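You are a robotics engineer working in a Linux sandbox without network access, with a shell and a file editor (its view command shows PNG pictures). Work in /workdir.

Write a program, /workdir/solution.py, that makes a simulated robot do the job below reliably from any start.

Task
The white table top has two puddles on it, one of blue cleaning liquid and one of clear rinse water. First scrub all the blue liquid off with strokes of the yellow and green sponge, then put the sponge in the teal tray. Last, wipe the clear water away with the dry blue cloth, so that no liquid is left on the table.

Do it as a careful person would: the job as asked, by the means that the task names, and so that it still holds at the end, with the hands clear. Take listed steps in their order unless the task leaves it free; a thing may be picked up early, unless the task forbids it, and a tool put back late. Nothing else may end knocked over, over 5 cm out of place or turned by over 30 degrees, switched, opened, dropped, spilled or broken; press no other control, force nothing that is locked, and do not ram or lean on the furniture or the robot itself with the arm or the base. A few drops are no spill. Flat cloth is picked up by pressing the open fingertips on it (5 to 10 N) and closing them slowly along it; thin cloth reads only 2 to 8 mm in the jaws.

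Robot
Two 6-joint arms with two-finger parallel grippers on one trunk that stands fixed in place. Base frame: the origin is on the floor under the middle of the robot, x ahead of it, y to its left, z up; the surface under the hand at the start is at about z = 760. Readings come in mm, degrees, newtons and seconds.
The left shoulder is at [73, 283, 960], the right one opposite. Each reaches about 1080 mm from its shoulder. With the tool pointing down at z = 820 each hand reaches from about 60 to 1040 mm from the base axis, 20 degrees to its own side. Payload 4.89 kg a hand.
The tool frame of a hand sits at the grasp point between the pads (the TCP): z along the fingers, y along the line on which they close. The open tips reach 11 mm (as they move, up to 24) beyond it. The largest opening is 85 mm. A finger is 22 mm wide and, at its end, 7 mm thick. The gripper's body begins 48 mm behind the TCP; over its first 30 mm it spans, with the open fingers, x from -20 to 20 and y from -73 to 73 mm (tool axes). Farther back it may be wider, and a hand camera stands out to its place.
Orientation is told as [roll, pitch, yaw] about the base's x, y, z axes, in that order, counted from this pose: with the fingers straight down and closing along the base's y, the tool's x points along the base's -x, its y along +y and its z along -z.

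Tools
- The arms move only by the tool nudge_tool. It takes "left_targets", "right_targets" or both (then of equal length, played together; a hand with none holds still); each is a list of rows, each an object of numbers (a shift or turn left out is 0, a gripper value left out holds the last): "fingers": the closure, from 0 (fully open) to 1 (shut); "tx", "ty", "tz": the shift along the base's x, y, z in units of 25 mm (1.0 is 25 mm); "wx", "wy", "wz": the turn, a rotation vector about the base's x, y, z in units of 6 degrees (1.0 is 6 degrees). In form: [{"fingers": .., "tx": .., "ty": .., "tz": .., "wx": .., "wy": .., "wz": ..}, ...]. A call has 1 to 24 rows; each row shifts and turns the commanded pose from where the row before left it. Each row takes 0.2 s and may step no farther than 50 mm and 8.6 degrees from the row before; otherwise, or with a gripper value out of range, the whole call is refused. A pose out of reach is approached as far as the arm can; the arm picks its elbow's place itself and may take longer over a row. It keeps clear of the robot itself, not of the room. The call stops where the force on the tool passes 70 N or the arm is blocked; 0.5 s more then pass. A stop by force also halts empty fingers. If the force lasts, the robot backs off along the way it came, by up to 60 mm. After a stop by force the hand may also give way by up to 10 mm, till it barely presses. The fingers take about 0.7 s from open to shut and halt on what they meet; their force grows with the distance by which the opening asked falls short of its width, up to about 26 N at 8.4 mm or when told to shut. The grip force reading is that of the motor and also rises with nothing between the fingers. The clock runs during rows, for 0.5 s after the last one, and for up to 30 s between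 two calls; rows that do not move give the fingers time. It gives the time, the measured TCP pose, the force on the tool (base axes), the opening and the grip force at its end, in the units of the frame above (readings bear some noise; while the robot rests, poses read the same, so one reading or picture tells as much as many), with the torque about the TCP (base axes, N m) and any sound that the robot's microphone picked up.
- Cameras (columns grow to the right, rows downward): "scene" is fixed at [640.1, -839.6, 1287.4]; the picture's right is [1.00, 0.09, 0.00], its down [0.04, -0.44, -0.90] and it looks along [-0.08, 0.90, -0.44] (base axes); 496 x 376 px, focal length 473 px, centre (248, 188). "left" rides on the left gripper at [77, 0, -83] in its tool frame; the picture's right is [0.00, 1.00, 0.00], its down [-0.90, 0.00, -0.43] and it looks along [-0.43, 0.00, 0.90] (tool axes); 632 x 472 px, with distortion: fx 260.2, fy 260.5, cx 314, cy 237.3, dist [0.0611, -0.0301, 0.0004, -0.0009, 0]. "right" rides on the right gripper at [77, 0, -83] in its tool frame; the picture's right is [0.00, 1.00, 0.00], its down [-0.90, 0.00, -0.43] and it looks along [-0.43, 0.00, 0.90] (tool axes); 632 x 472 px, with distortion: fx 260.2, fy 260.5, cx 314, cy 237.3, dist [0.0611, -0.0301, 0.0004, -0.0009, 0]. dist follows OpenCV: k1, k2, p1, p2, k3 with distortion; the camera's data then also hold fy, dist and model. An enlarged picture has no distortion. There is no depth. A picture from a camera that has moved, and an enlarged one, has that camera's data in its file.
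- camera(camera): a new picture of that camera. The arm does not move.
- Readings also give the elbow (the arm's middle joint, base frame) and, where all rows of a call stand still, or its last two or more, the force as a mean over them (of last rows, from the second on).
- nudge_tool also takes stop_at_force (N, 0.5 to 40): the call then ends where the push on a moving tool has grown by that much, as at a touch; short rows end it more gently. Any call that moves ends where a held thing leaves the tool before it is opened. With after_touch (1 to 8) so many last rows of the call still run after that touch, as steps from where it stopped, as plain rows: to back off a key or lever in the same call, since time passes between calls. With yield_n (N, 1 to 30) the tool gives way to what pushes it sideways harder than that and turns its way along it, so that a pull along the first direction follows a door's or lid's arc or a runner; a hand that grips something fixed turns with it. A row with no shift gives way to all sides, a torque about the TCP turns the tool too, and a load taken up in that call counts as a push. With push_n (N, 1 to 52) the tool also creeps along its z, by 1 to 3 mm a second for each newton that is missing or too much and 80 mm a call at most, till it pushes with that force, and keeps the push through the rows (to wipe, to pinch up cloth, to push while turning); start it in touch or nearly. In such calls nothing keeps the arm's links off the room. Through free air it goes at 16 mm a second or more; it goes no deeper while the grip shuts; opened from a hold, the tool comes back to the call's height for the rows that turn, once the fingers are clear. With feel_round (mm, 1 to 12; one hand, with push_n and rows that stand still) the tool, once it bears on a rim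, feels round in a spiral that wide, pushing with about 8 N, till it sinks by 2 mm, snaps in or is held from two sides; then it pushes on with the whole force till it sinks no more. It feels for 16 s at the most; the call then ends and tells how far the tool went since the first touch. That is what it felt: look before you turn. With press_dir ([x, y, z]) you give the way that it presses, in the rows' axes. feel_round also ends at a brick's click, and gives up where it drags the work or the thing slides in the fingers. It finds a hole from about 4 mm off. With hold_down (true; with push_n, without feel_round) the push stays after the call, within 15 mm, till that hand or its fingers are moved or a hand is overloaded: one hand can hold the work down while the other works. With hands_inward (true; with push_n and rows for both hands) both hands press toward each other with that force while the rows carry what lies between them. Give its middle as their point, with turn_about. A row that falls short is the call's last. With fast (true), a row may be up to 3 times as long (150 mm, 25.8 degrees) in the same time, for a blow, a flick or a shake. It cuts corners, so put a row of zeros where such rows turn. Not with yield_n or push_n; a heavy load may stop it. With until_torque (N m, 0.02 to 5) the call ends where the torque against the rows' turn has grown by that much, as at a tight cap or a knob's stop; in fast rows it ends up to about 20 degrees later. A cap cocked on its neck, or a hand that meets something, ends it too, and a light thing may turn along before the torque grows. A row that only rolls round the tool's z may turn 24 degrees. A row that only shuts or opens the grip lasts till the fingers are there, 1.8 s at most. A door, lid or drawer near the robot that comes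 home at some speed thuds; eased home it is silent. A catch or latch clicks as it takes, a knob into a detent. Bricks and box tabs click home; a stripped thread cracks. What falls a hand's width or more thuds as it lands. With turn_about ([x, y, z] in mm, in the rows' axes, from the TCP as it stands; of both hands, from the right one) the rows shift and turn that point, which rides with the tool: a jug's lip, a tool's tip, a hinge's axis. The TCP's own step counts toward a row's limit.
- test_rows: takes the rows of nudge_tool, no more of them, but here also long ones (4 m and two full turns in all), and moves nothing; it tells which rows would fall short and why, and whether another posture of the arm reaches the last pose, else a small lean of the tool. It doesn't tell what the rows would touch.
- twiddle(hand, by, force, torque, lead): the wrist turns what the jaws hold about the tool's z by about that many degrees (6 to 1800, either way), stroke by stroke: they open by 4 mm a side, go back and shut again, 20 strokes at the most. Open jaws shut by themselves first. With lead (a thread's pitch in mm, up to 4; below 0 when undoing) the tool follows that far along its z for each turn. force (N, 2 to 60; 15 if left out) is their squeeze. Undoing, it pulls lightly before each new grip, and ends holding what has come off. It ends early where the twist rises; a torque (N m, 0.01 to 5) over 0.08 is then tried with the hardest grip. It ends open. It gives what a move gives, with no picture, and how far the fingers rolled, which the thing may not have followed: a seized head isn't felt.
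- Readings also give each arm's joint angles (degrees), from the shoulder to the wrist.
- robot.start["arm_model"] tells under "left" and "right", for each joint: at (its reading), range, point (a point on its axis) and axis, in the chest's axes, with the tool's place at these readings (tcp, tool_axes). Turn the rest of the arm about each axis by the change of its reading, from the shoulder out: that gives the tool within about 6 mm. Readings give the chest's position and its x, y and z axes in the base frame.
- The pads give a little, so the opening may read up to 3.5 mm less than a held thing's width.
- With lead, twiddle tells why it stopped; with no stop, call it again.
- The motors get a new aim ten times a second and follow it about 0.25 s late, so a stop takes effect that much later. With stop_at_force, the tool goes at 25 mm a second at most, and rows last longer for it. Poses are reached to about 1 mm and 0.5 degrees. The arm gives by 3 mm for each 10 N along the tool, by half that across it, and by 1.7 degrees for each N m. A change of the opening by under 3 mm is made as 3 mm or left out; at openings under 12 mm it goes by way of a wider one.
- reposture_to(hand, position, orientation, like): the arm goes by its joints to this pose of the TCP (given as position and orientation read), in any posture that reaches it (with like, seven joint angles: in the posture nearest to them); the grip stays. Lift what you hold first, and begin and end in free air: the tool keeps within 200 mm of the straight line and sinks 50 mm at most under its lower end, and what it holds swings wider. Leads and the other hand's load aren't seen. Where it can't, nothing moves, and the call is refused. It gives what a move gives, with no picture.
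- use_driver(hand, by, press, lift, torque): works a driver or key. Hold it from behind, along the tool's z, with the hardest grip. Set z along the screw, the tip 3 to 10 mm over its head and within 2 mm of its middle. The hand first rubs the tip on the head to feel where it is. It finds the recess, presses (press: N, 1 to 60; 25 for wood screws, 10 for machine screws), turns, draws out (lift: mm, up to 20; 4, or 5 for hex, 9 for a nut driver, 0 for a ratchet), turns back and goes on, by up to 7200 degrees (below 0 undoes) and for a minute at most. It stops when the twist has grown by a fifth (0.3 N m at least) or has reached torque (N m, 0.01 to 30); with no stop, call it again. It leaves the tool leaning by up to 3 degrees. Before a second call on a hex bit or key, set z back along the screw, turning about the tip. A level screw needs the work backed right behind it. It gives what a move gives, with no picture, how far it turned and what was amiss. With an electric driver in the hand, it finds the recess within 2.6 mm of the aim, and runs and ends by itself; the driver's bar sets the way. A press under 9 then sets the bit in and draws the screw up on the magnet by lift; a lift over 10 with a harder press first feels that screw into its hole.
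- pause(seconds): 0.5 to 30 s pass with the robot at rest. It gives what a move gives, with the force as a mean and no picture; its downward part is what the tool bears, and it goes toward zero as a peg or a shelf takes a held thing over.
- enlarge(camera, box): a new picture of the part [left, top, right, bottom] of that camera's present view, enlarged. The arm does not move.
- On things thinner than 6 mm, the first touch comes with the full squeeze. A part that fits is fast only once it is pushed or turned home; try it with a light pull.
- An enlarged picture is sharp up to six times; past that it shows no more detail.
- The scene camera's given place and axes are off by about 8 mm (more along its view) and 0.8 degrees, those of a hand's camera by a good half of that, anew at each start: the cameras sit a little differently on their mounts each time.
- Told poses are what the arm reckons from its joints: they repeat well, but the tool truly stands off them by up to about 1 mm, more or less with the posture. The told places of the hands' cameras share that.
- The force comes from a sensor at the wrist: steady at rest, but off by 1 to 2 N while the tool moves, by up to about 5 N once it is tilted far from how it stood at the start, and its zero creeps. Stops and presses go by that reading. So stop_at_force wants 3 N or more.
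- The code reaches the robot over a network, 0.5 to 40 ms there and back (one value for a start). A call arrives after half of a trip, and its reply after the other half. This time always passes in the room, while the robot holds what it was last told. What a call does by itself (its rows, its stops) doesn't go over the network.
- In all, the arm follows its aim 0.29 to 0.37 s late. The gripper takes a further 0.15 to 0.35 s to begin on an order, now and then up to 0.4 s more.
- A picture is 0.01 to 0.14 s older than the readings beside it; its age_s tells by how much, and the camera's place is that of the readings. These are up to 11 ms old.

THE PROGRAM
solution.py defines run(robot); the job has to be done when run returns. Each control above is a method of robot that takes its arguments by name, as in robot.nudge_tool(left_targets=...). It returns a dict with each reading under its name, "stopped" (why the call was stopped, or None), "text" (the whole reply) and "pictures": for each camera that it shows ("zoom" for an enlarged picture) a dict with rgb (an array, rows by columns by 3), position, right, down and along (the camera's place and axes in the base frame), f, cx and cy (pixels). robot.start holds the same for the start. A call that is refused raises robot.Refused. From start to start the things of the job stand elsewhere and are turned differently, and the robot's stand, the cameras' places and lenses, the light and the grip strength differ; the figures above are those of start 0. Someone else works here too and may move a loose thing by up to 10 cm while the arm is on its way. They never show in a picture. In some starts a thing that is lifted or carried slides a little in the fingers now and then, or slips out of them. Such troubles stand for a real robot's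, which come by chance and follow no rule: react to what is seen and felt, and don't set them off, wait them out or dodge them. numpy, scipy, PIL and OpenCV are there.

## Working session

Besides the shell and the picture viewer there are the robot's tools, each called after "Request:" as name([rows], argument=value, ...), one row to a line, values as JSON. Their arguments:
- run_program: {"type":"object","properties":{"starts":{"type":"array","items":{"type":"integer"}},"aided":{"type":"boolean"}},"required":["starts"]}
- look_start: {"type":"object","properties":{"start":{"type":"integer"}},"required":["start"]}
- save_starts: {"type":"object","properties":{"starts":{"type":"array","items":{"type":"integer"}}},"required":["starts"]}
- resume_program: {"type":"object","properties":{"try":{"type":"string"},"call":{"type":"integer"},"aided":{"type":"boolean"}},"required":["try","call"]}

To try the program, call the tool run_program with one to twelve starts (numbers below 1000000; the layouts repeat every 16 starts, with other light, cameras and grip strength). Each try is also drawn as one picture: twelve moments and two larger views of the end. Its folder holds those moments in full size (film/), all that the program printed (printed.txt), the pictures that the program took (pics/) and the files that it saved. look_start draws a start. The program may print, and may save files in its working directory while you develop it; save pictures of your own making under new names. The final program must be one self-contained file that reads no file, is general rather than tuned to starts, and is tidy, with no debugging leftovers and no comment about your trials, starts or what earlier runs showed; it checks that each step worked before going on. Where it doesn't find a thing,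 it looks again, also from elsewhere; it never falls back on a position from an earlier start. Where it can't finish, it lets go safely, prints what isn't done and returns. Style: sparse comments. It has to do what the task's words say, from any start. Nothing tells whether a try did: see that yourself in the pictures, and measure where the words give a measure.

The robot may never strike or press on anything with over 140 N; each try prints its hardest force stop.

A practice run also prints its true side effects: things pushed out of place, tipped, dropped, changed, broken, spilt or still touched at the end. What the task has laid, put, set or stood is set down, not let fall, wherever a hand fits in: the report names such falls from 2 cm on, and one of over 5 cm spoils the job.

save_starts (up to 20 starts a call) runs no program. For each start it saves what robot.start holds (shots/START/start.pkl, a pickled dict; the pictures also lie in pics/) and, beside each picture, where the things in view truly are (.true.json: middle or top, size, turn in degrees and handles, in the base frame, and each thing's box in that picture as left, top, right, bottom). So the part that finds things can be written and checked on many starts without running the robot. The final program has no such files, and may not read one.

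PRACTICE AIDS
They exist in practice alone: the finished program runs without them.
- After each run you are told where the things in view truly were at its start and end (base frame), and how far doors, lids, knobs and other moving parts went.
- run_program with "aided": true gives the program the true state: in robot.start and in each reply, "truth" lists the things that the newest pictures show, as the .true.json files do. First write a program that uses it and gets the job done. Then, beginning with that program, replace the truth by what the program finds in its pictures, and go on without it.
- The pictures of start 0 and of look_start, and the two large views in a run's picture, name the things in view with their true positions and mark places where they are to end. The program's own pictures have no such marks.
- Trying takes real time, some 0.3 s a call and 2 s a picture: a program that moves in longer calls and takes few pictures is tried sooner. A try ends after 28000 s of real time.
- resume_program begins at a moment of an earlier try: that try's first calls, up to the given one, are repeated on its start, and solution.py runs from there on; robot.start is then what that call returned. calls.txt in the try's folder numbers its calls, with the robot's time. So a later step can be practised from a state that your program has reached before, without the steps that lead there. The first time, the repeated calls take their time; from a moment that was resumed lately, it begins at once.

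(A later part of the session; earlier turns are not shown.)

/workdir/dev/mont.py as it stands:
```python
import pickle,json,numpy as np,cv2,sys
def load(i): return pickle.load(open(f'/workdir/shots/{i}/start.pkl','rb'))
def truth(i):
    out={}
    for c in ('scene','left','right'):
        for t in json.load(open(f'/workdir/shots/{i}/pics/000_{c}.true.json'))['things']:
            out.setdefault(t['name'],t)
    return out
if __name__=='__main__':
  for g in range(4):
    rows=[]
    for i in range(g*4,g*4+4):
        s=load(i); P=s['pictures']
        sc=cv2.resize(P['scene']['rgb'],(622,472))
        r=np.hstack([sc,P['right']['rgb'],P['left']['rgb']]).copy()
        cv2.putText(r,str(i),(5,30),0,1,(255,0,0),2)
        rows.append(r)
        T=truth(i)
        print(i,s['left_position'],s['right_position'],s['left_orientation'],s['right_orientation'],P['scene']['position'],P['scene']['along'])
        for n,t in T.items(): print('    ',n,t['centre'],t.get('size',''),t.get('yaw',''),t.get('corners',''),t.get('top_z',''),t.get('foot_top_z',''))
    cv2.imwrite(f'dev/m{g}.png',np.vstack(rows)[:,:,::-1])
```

View /workdir/dev/m0.png

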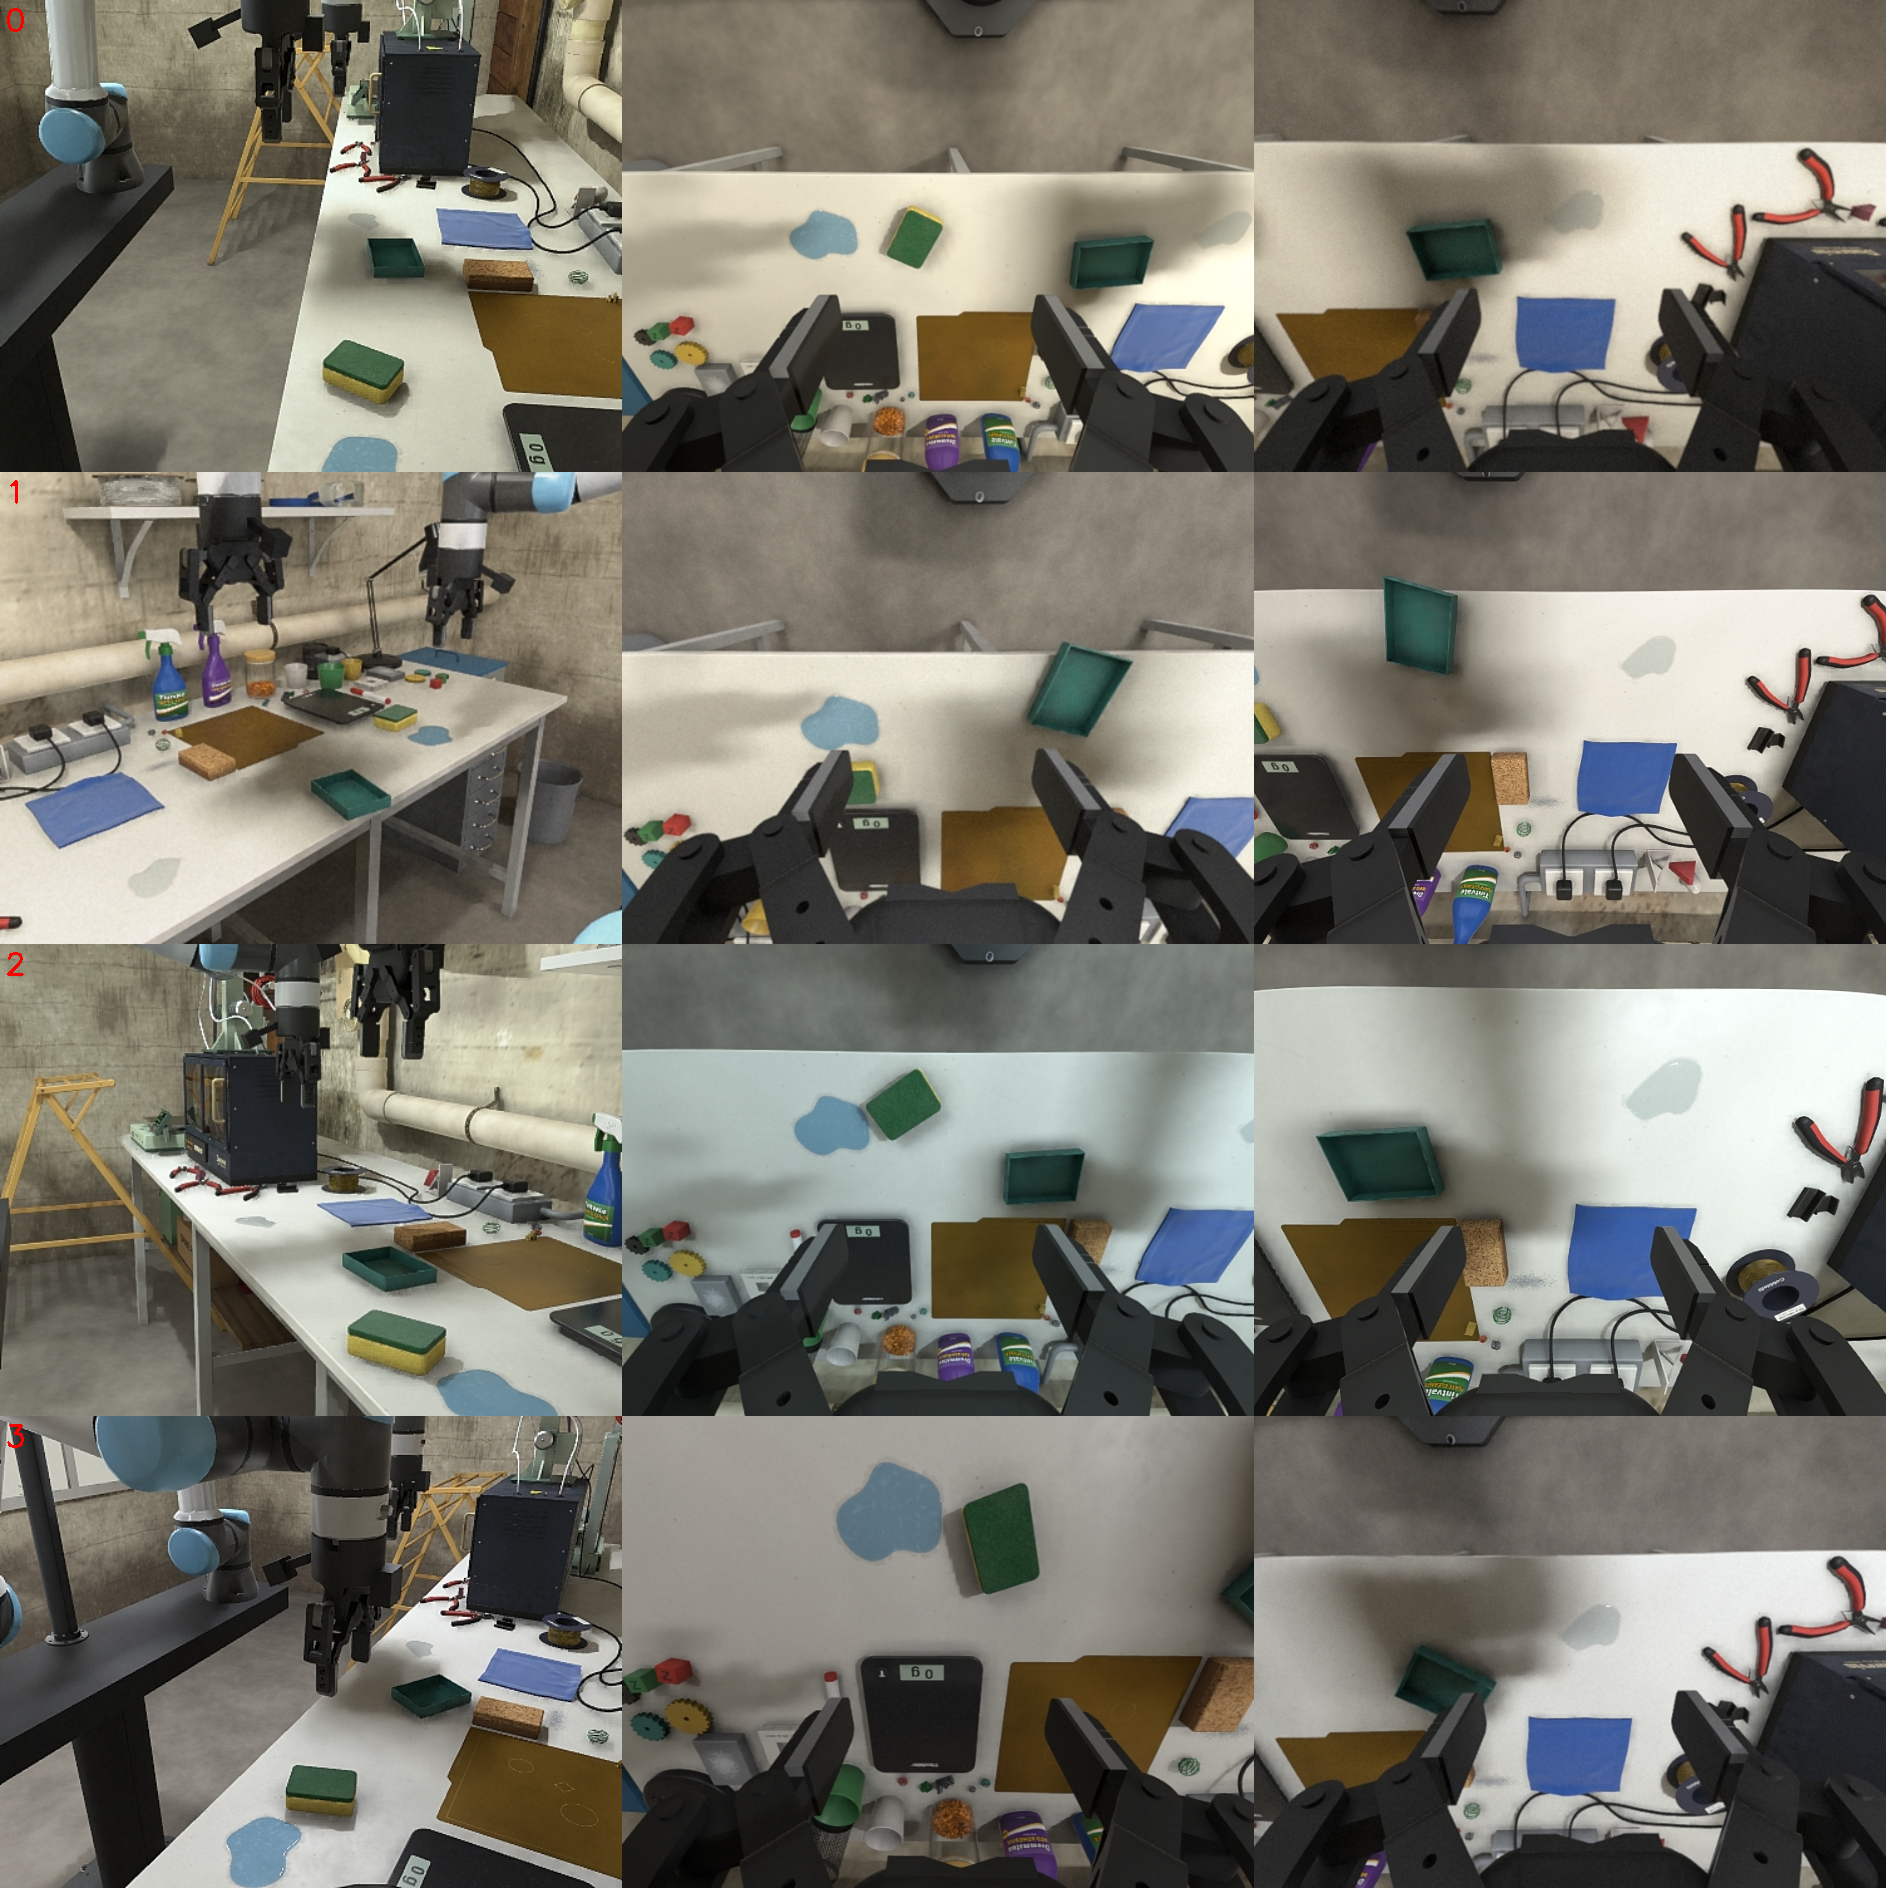

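View /workdir/dev/m1.png

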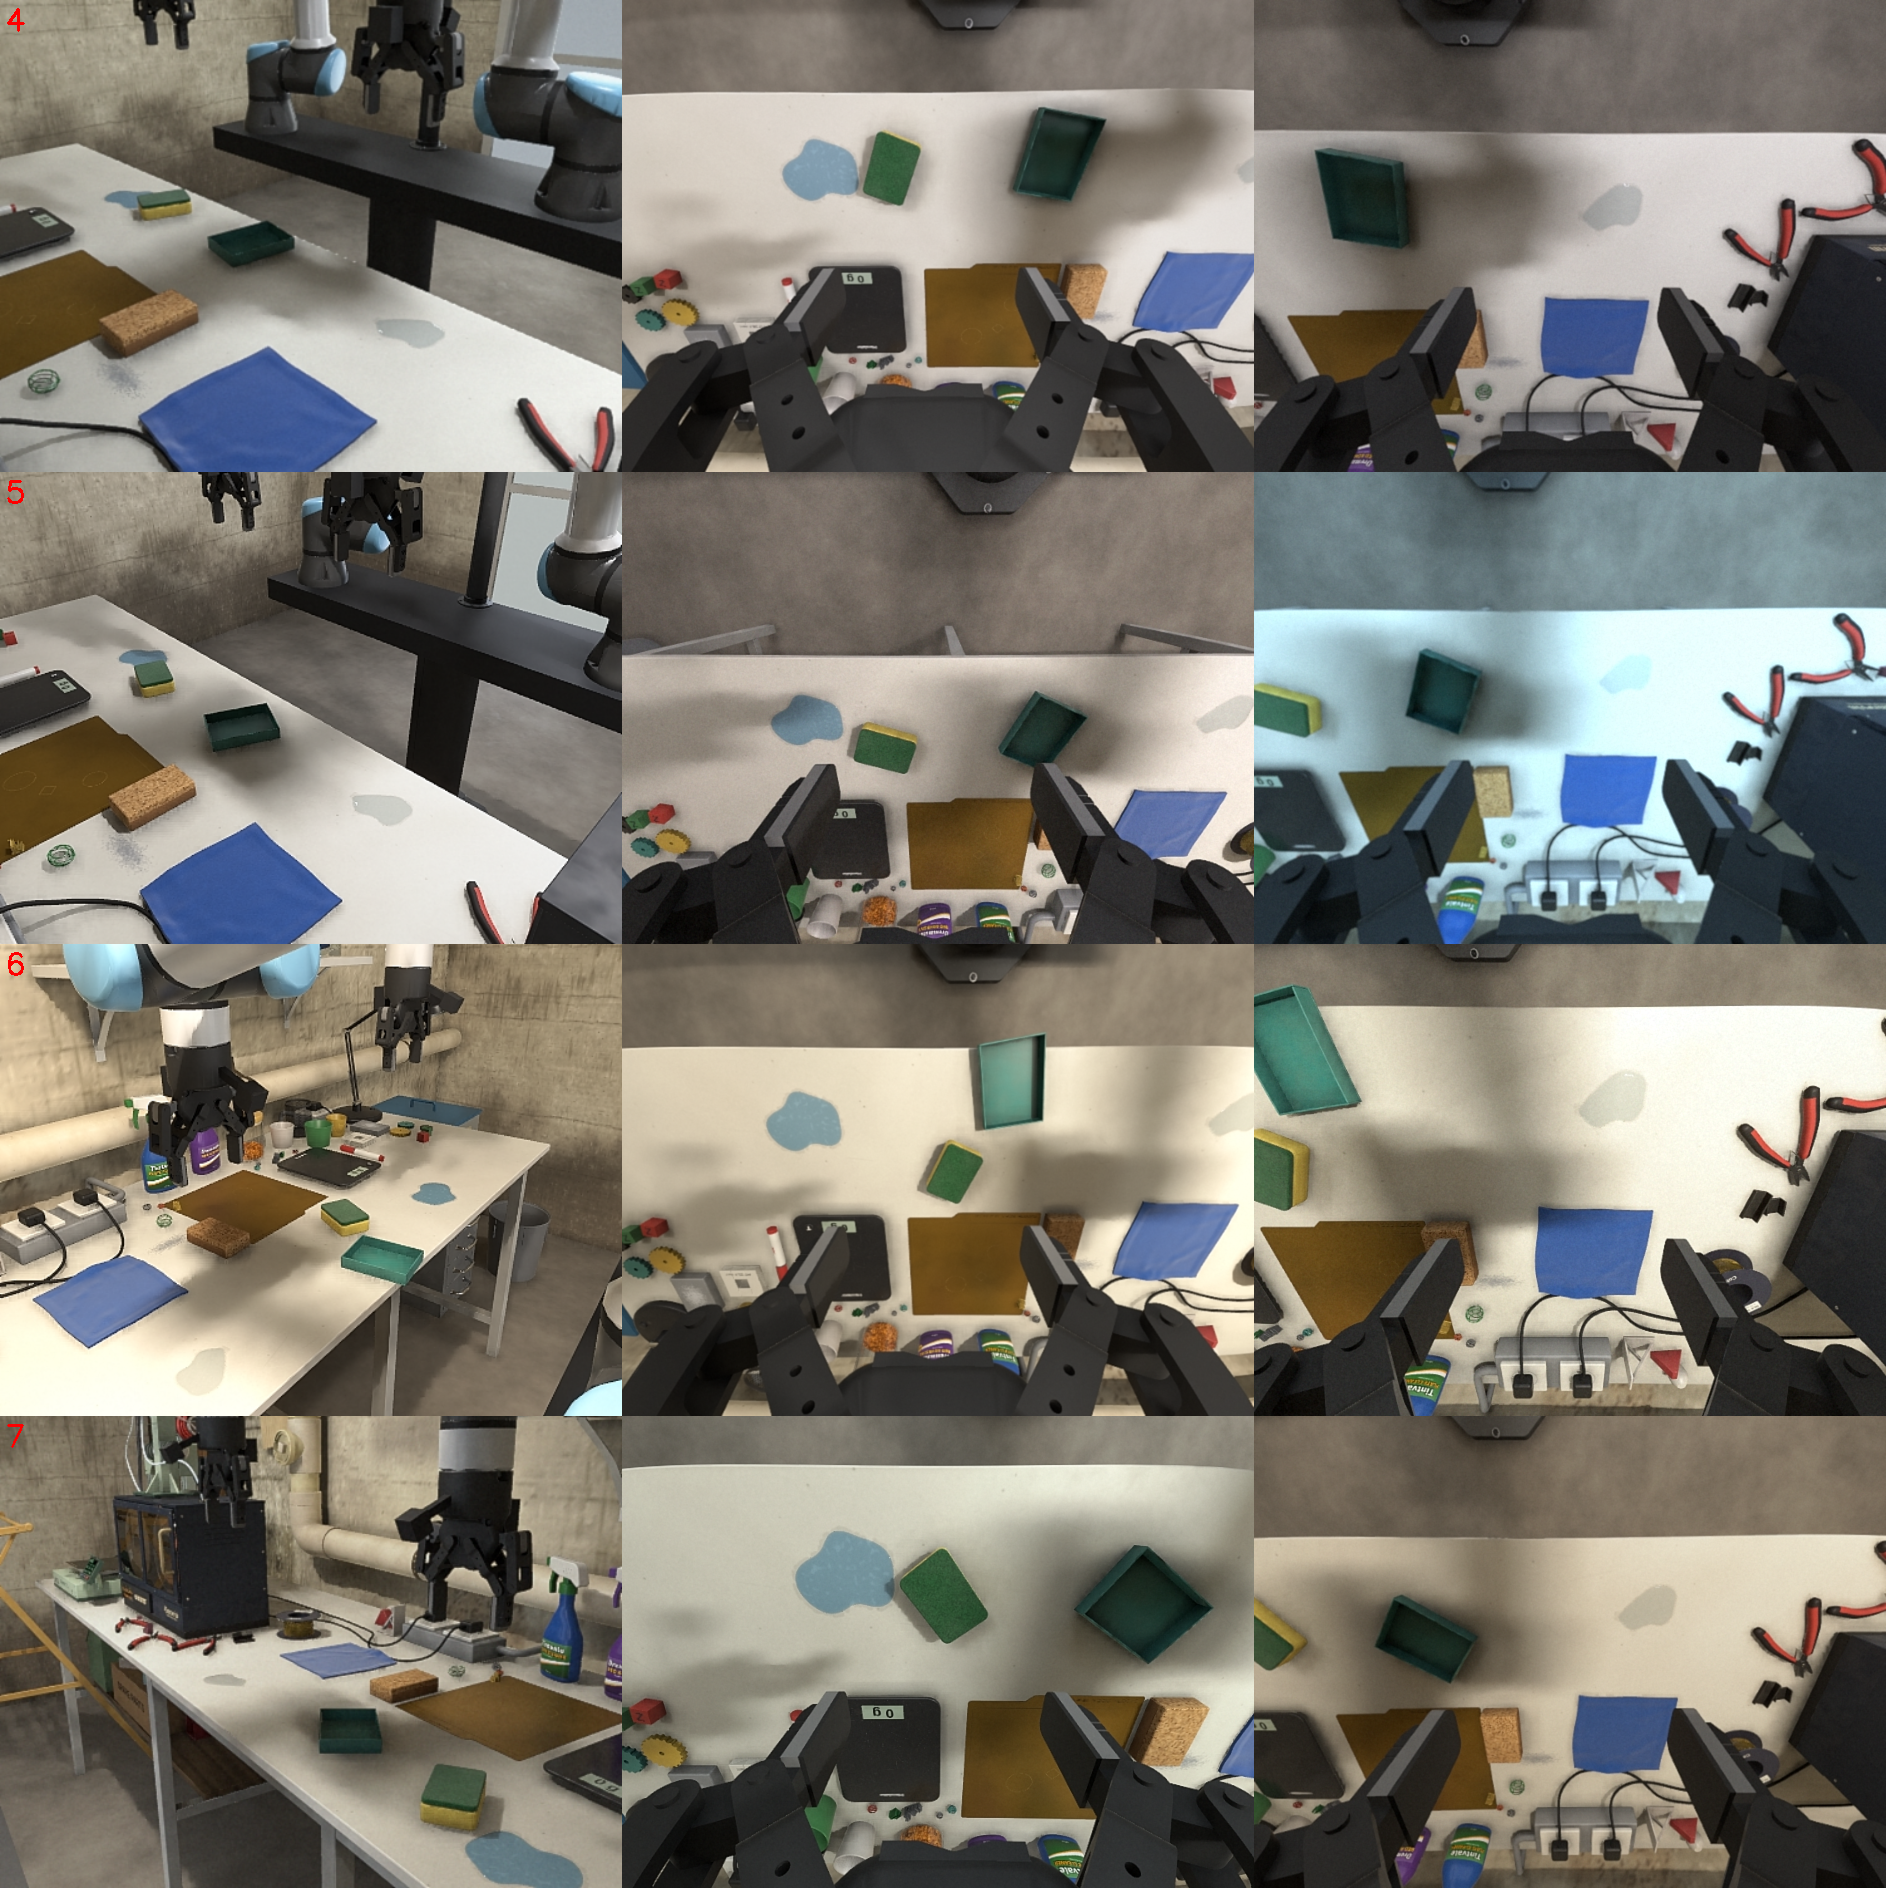

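View /workdir/dev/m2.png

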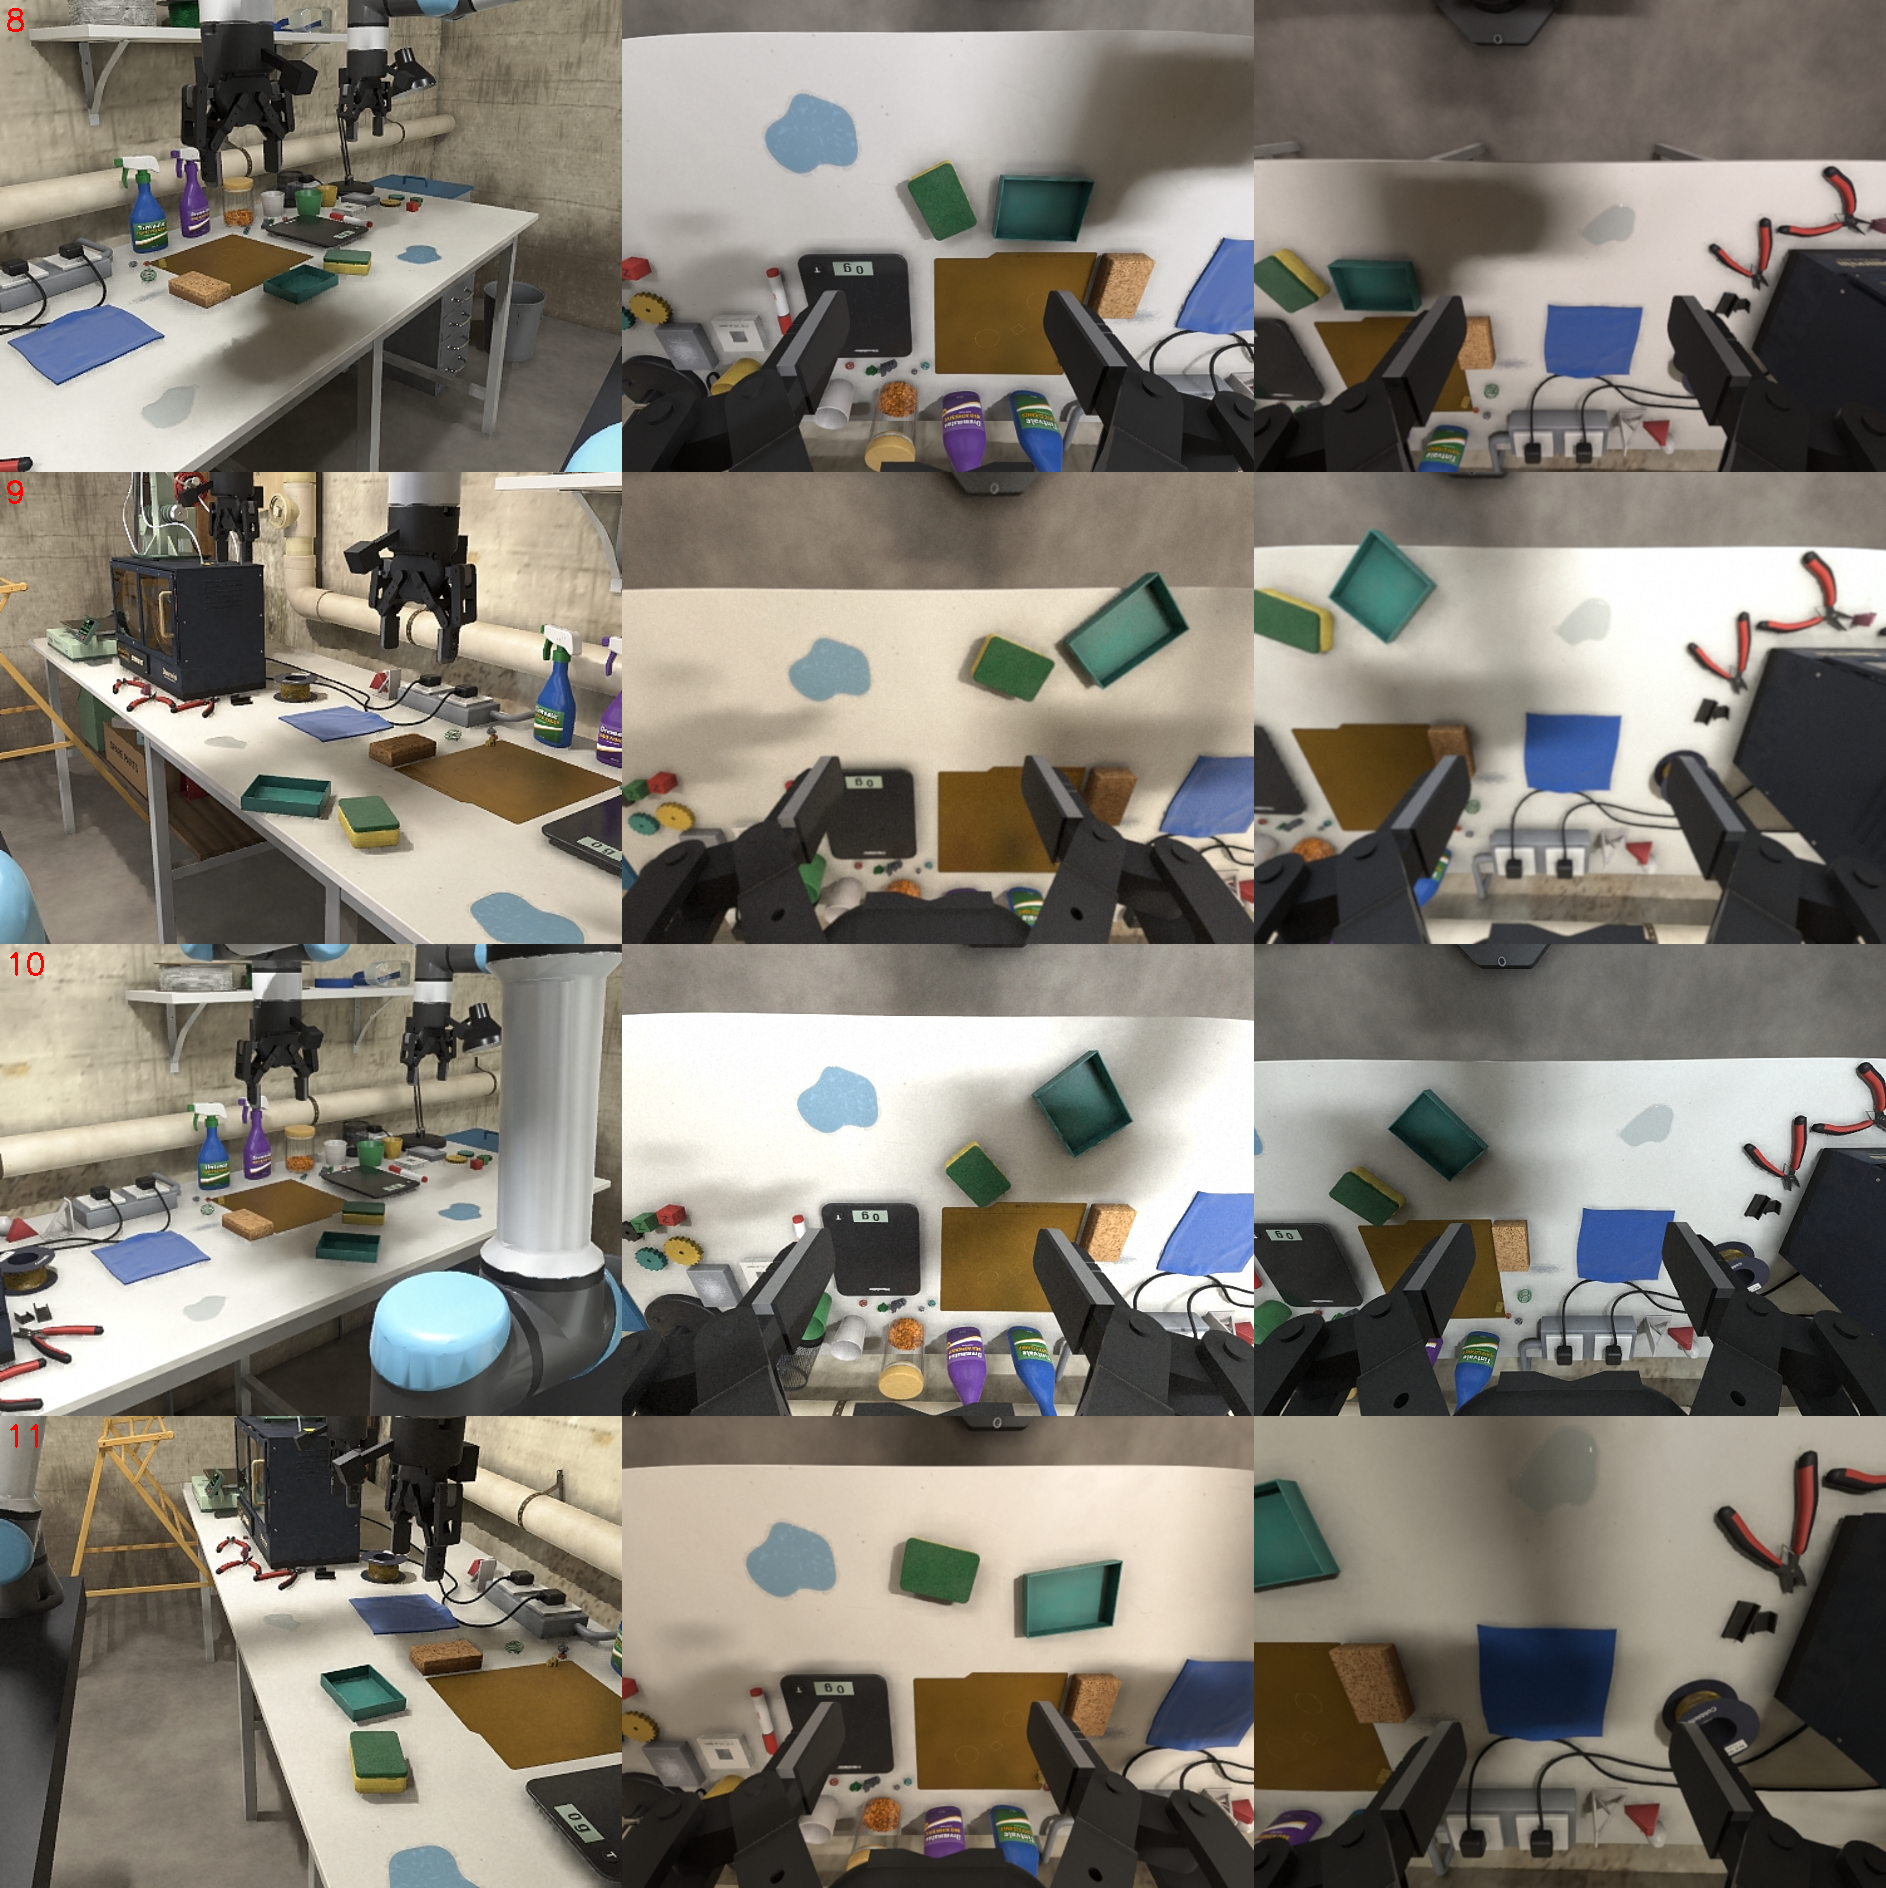

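View /workdir/dev/m3.png

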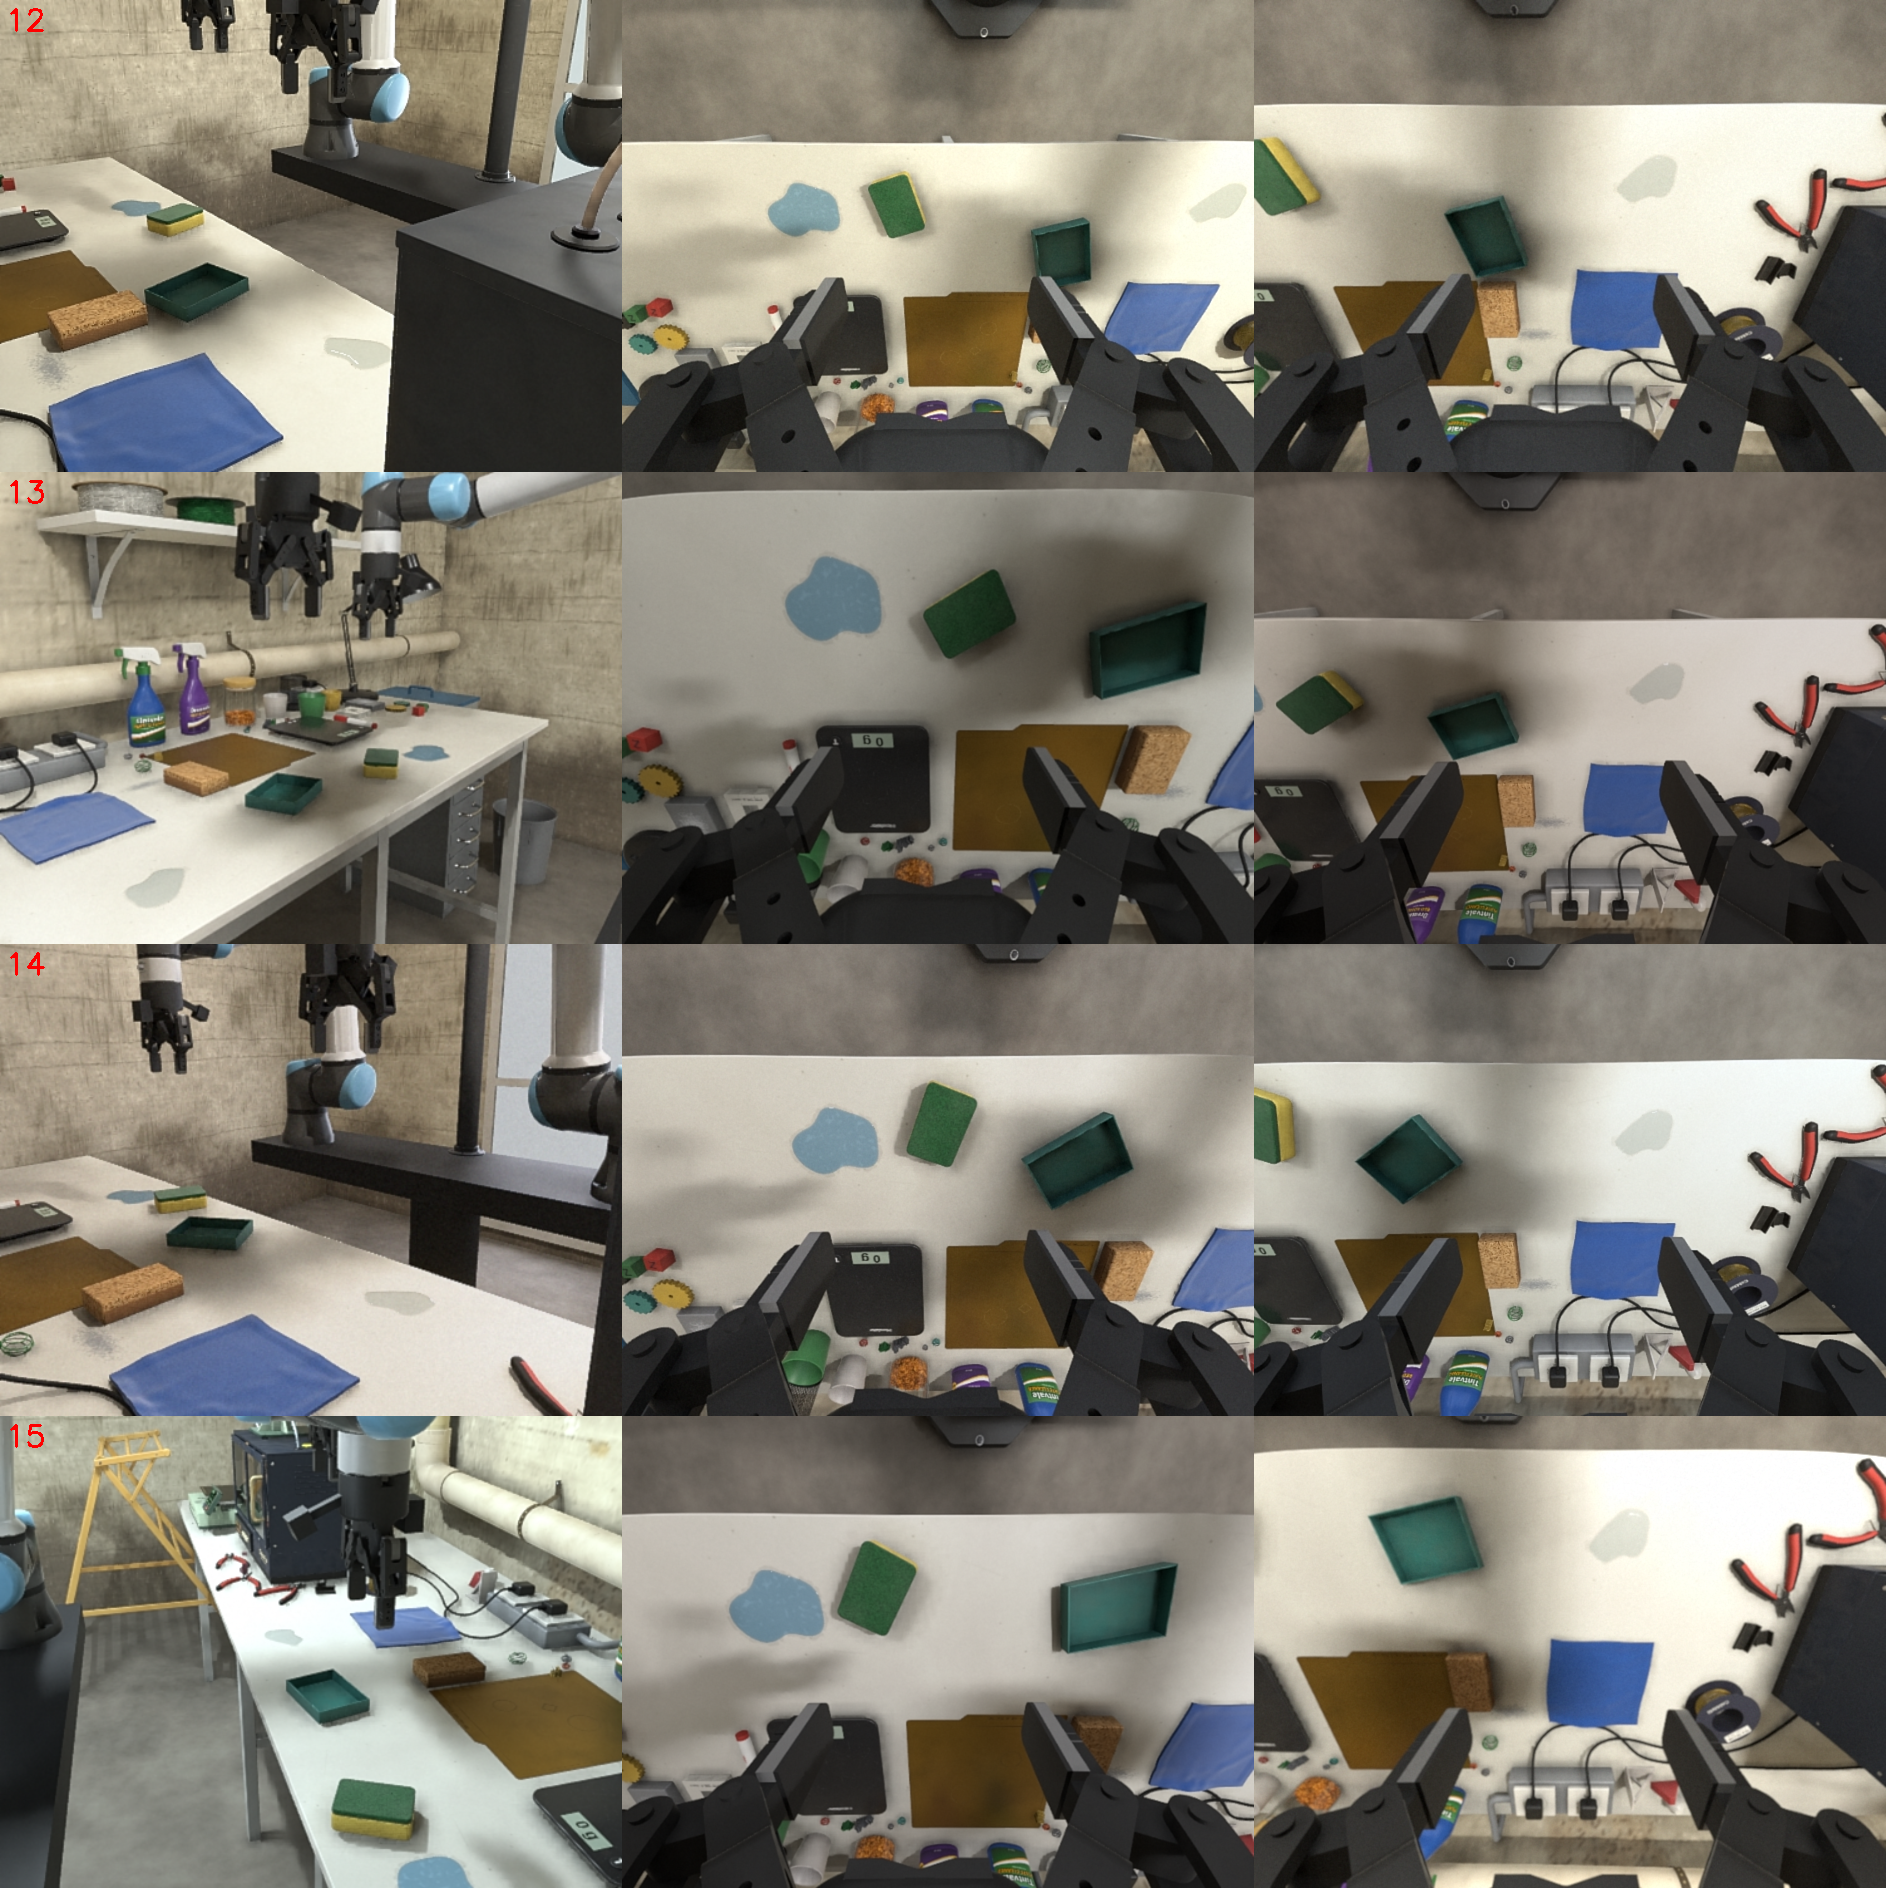

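```bash
cd /workdir; cat > dev/o1.py <<'E'
from mont import *
def project(p,P):
    d=P-p['position']; z=d@p['along']; x=d@p['right']/z; y=d@p['down']/z
    r2=x*x+y*y
    if 'dist' in p:
        k1,k2,p1,p2,k3=p['dist']; g=1+r2*(k1+r2*(k2+r2*k3))
        x,y=x*g+2*p1*x*y+p2*(r2+2*x*x), y*g+p1*(r2+2*y*y)+2*p2*x*y
    u=p['f']*x+p['cx']; v=p.get('fy',p['f'])*y+p['cy']
    bad=(z<=0)|(r2>2.6); u[bad]=-99
    return u,v
def ortho(p,x0,x1,y0,y1,z=760,s=1):
    X,Y=np.meshgrid(np.arange(x0,x1,s),np.arange(y0,y1,s),indexing='ij')
    u,v=project(p,np.dstack([X,Y,np.full(X.shape,z)]).astype(float))
    return cv2.remap(p['rgb'],u.astype('f4'),v.astype('f4'),cv2.INTER_LINEAR)
if __name__=='__main__':
  for i in range(16):
    s=load(i)
    for c in ('left','right'):
        p=s['pictures'][c]
        print(i,c,np.round(p['position']-s[c+'_position'],1),p['along'],p['f'],p['cx'],p['cy'],p['dist'],p['model'],p['rgb'].shape)
    print('   ',[k for k in s['pictures']['scene']],s['pictures']['scene']['f'])
  rows=[]
  for i in (0,8):
    s=load(i)
    rows.append(np.vstack([ortho(s['pictures'][c],400,1100,-700,750,s=1.5) for c in ('right','left')]))
  cv2.imwrite('/workdir/dev/o.png',np.hstack(rows)[:,:,::-1])
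E
cd dev; python3 o1.py
```

```text
0 left [-76.9   0.   82.6] [ 4.312e-01  2.000e-04 -9.023e-01] 260.2 314.0 237.3 [ 0.0611 -0.0301  0.0004 -0.0009  0.    ] radial (472, 632, 3)
0 right [-76.8  -0.4  83. ] [ 0.4324  0.0014 -0.9017] 260.2 314.0 237.3 [ 0.0611 -0.0301  0.0004 -0.0009  0.    ] radial (472, 632, 3)
    ['position', 'right', 'down', 'along', 'f', 'cx', 'cy', 'age_s', 'rgb'] 473.1
1 left [-76.7  -0.1  83.1] [ 0.4296  0.002  -0.903 ] 260.2 314.0 237.3 [ 0.0611 -0.0301  0.0004 -0.0009  0.    ] radial (472, 632, 3)
1 right [-77.2   0.4  83.4] [ 4.320e-01  6.000e-04 -9.019e-01] 260.2 314.0 237.3 [ 0.0611 -0.0301  0.0004 -0.0009  0.    ] radial (472, 632, 3)
    ['position', 'right', 'down', 'along', 'f', 'cx', 'cy', 'age_s', 'rgb'] 427.1
2 left [-76.9   0.2  83. ] [ 4.291e-01  6.000e-04 -9.032e-01] 260.2 314.0 237.3 [ 0.0611 -0.0301  0.0004 -0.0009  0.    ] radial (472, 632, 3)
2 right [-77.4   0.3  83.1] [ 4.284e-01 -4.000e-04 -9.036e-01] 260.2 314.0 237.3 [ 0.0611 -0.0301  0.0004 -0.0009  0.    ] radial (472, 632, 3)
    ['position', 'right', 'down', 'along', 'f', 'cx', 'cy', 'age_s', 'rgb'] 516.5
3 left [-77.1  -0.2  82.9] [ 4.293e-01  4.000e-04 -9.032e-01] 260.2 314.0 237.3 [ 0.0611 -0.0301  0.0004 -0.0009  0.    ] radial (472, 632, 3)
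3 right [-76.5   0.1  82.9] [ 4.300e-01  1.000e-04 -9.028e-01] 260.2 314.0 237.3 [ 0.0611 -0.0301  0.0004 -0.0009  0.    ] radial (472, 632, 3)
    ['position', 'right', 'down', 'along', 'f', 'cx', 'cy', 'age_s', 'rgb'] 437.9
4 left [-76.8   0.2  83.1] [ 0.4317 -0.0013 -0.902 ] 260.2 314.0 237.3 [ 0.0611 -0.0301  0.0004 -0.0009  0.    ] radial (472, 632, 3)
4 right [-76.4  -0.3  82.4] [ 4.313e-01  9.000e-04 -9.022e-01] 260.2 314.0 237.3 [ 0.0611 -0.0301  0.0004 -0.0009  0.    ] radial (472, 632, 3)
    ['position', 'right', 'down', 'along', 'f', 'cx', 'cy', 'age_s', 'rgb'] 437.4
5 left [-77.2  -0.2  82.9] [ 4.297e-01  5.000e-04 -9.030e-01] 260.2 314.0 237.3 [ 0.0611 -0.0301  0.0004 -0.0009  0.    ] radial (472, 632, 3)
5 right [-77.2  -0.1  83.1] [ 4.289e-01 -7.000e-04 -9.034e-01] 260.2 314.0 237.3 [ 0.0611 -0.0301  0.0004 -0.0009  0.    ] radial (472, 632, 3)
    ['position', 'right', 'down', 'along', 'f', 'cx', 'cy', 'age_s', 'rgb'] 408.6
6 left [-77.   -0.1  82.5] [ 4.321e-01 -1.000e-04 -9.019e-01] 260.2 314.0 237.3 [ 0.0611 -0.0301  0.0004 -0.0009  0.    ] radial (472, 632, 3)
6 right [-75.1   0.   79.8] [ 0.4308  0.002  -0.9024] 260.2 314.0 237.3 [ 0.0611 -0.0301  0.0004 -0.0009  0.    ] radial (472, 632, 3)
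    ['position', 'right', 'down', 'along', 'f', 'cx', 'cy', 'age_s', 'rgb'] 433.8
7 left [-76.9  -0.1  82.8] [ 0.4313 -0.0015 -0.9022] 260.2 314.0 237.3 [ 0.0611 -0.0301  0.0004 -0.0009  0.    ] radial (472, 632, 3)
7 right [-76.5   0.   82.5] [ 0.4321 -0.0026 -0.9019] 260.2 314.0 237.3 [ 0.0611 -0.0301  0.0004 -0.0009  0.    ] radial (472, 632, 3)
    ['position', 'right', 'down', 'along', 'f', 'cx', 'cy', 'age_s', 'rgb'] 516.5
8 left [-77.   -0.1  82.7] [ 4.317e-01  6.000e-04 -9.020e-01] 260.2 314.0 237.3 [ 0.0611 -0.0301  0.0004 -0.0009  0.    ] radial (472, 632, 3)
8 right [-76.8   0.2  82.9] [ 4.297e-01 -2.000e-04 -9.030e-01] 260.2 314.0 237.3 [ 0.0611 -0.0301  0.0004 -0.0009  0.    ] radial (472, 632, 3)
    ['position', 'right', 'down', 'along', 'f', 'cx', 'cy', 'age_s', 'rgb'] 427.2
9 left [-76.9  -0.2  82.6] [ 0.4297 -0.0014 -0.9029] 260.2 314.0 237.3 [ 0.0611 -0.0301  0.0004 -0.0009  0.    ] radial (472, 632, 3)
9 right [-76.5   0.2  83. ] [ 0.4302 -0.0012 -0.9028] 260.2 314.0 237.3 [ 0.0611 -0.0301  0.0004 -0.0009  0.    ] radial (472, 632, 3)
    ['position', 'right', 'down', 'along', 'f', 'cx', 'cy', 'age_s', 'rgb'] 516.5
10 left [-77.1   0.   82.9] [ 4.326e-01  1.000e-04 -9.016e-01] 260.2 314.0 237.3 [ 0.0611 -0.0301  0.0004 -0.0009  0.    ] radial (472, 632, 3)
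10 right [-77.1  -0.2  83.6] [ 4.324e-01  2.000e-04 -9.017e-01] 260.2 314.0 237.3 [ 0.0611 -0.0301  0.0004 -0.0009  0.    ] radial (472, 632, 3)
    ['position', 'right', 'down', 'along', 'f', 'cx', 'cy', 'age_s', 'rgb'] 516.5
11 left [-76.7  -0.1  82.7] [ 4.308e-01  3.000e-04 -9.024e-01] 260.2 314.0 237.3 [ 0.0611 -0.0301  0.0004 -0.0009  0.    ] radial (472, 632, 3)
11 right [-76.5   0.   83. ] [ 4.310e-01  1.000e-04 -9.024e-01] 260.2 314.0 237.3 [ 0.0611 -0.0301  0.0004 -0.0009  0.    ] radial (472, 632, 3)
    ['position', 'right', 'down', 'along', 'f', 'cx', 'cy', 'age_s', 'rgb'] 504.9
12 left [-76.9   0.   82.6] [ 4.317e-01  2.000e-04 -9.020e-01] 260.2 314.0 237.3 [ 0.0611 -0.0301  0.0004 -0.0009  0.    ] radial (472, 632, 3)
12 right [-77.2  -0.2  82.8] [ 0.4305  0.001  -0.9026] 260.2 314.0 237.3 [ 0.0611 -0.0301  0.0004 -0.0009  0.    ] radial (472, 632, 3)
    ['position', 'right', 'down', 'along', 'f', 'cx', 'cy', 'age_s', 'rgb'] 441.9
13 left [-76.8   0.3  82.6] [ 4.311e-01 -2.000e-04 -9.023e-01] 260.2 314.0 237.3 [ 0.0611 -0.0301  0.0004 -0.0009  0.    ] radial (472, 632, 3)
13 right [-77.4   0.2  83.2] [ 4.314e-01 -3.000e-04 -9.022e-01] 260.2 314.0 237.3 [ 0.0611 -0.0301  0.0004 -0.0009  0.    ] radial (472, 632, 3)
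    ['position', 'right', 'down', 'along', 'f', 'cx', 'cy', 'age_s', 'rgb'] 430.0
14 left [-76.9   0.1  82.7] [ 4.312e-01  5.000e-04 -9.023e-01] 260.2 314.0 237.3 [ 0.0611 -0.0301  0.0004 -0.0009  0.    ] radial (472, 632, 3)
14 right [-77.3   0.4  83.1] [ 4.310e-01  6.000e-04 -9.023e-01] 260.2 314.0 237.3 [ 0.0611 -0.0301  0.0004 -0.0009  0.    ] radial (472, 632, 3)
    ['position', 'right', 'down', 'along', 'f', 'cx', 'cy', 'age_s', 'rgb'] 422.7
15 left [-76.9  -0.4  82.8] [ 0.4287  0.0013 -0.9034] 260.2 314.0 237.3 [ 0.0611 -0.0301  0.0004 -0.0009  0.    ] radial (472, 632, 3)
15 right [-77.   -0.2  82.8] [ 4.307e-01 -1.000e-04 -9.025e-01] 260.2 314.0 237.3 [ 0.0611 -0.0301  0.0004 -0.0009  0.    ] radial (472, 632, 3)
    ['position', 'right', 'down', 'along', 'f', 'cx', 'cy', 'age_s', 'rgb'] 516.5
```

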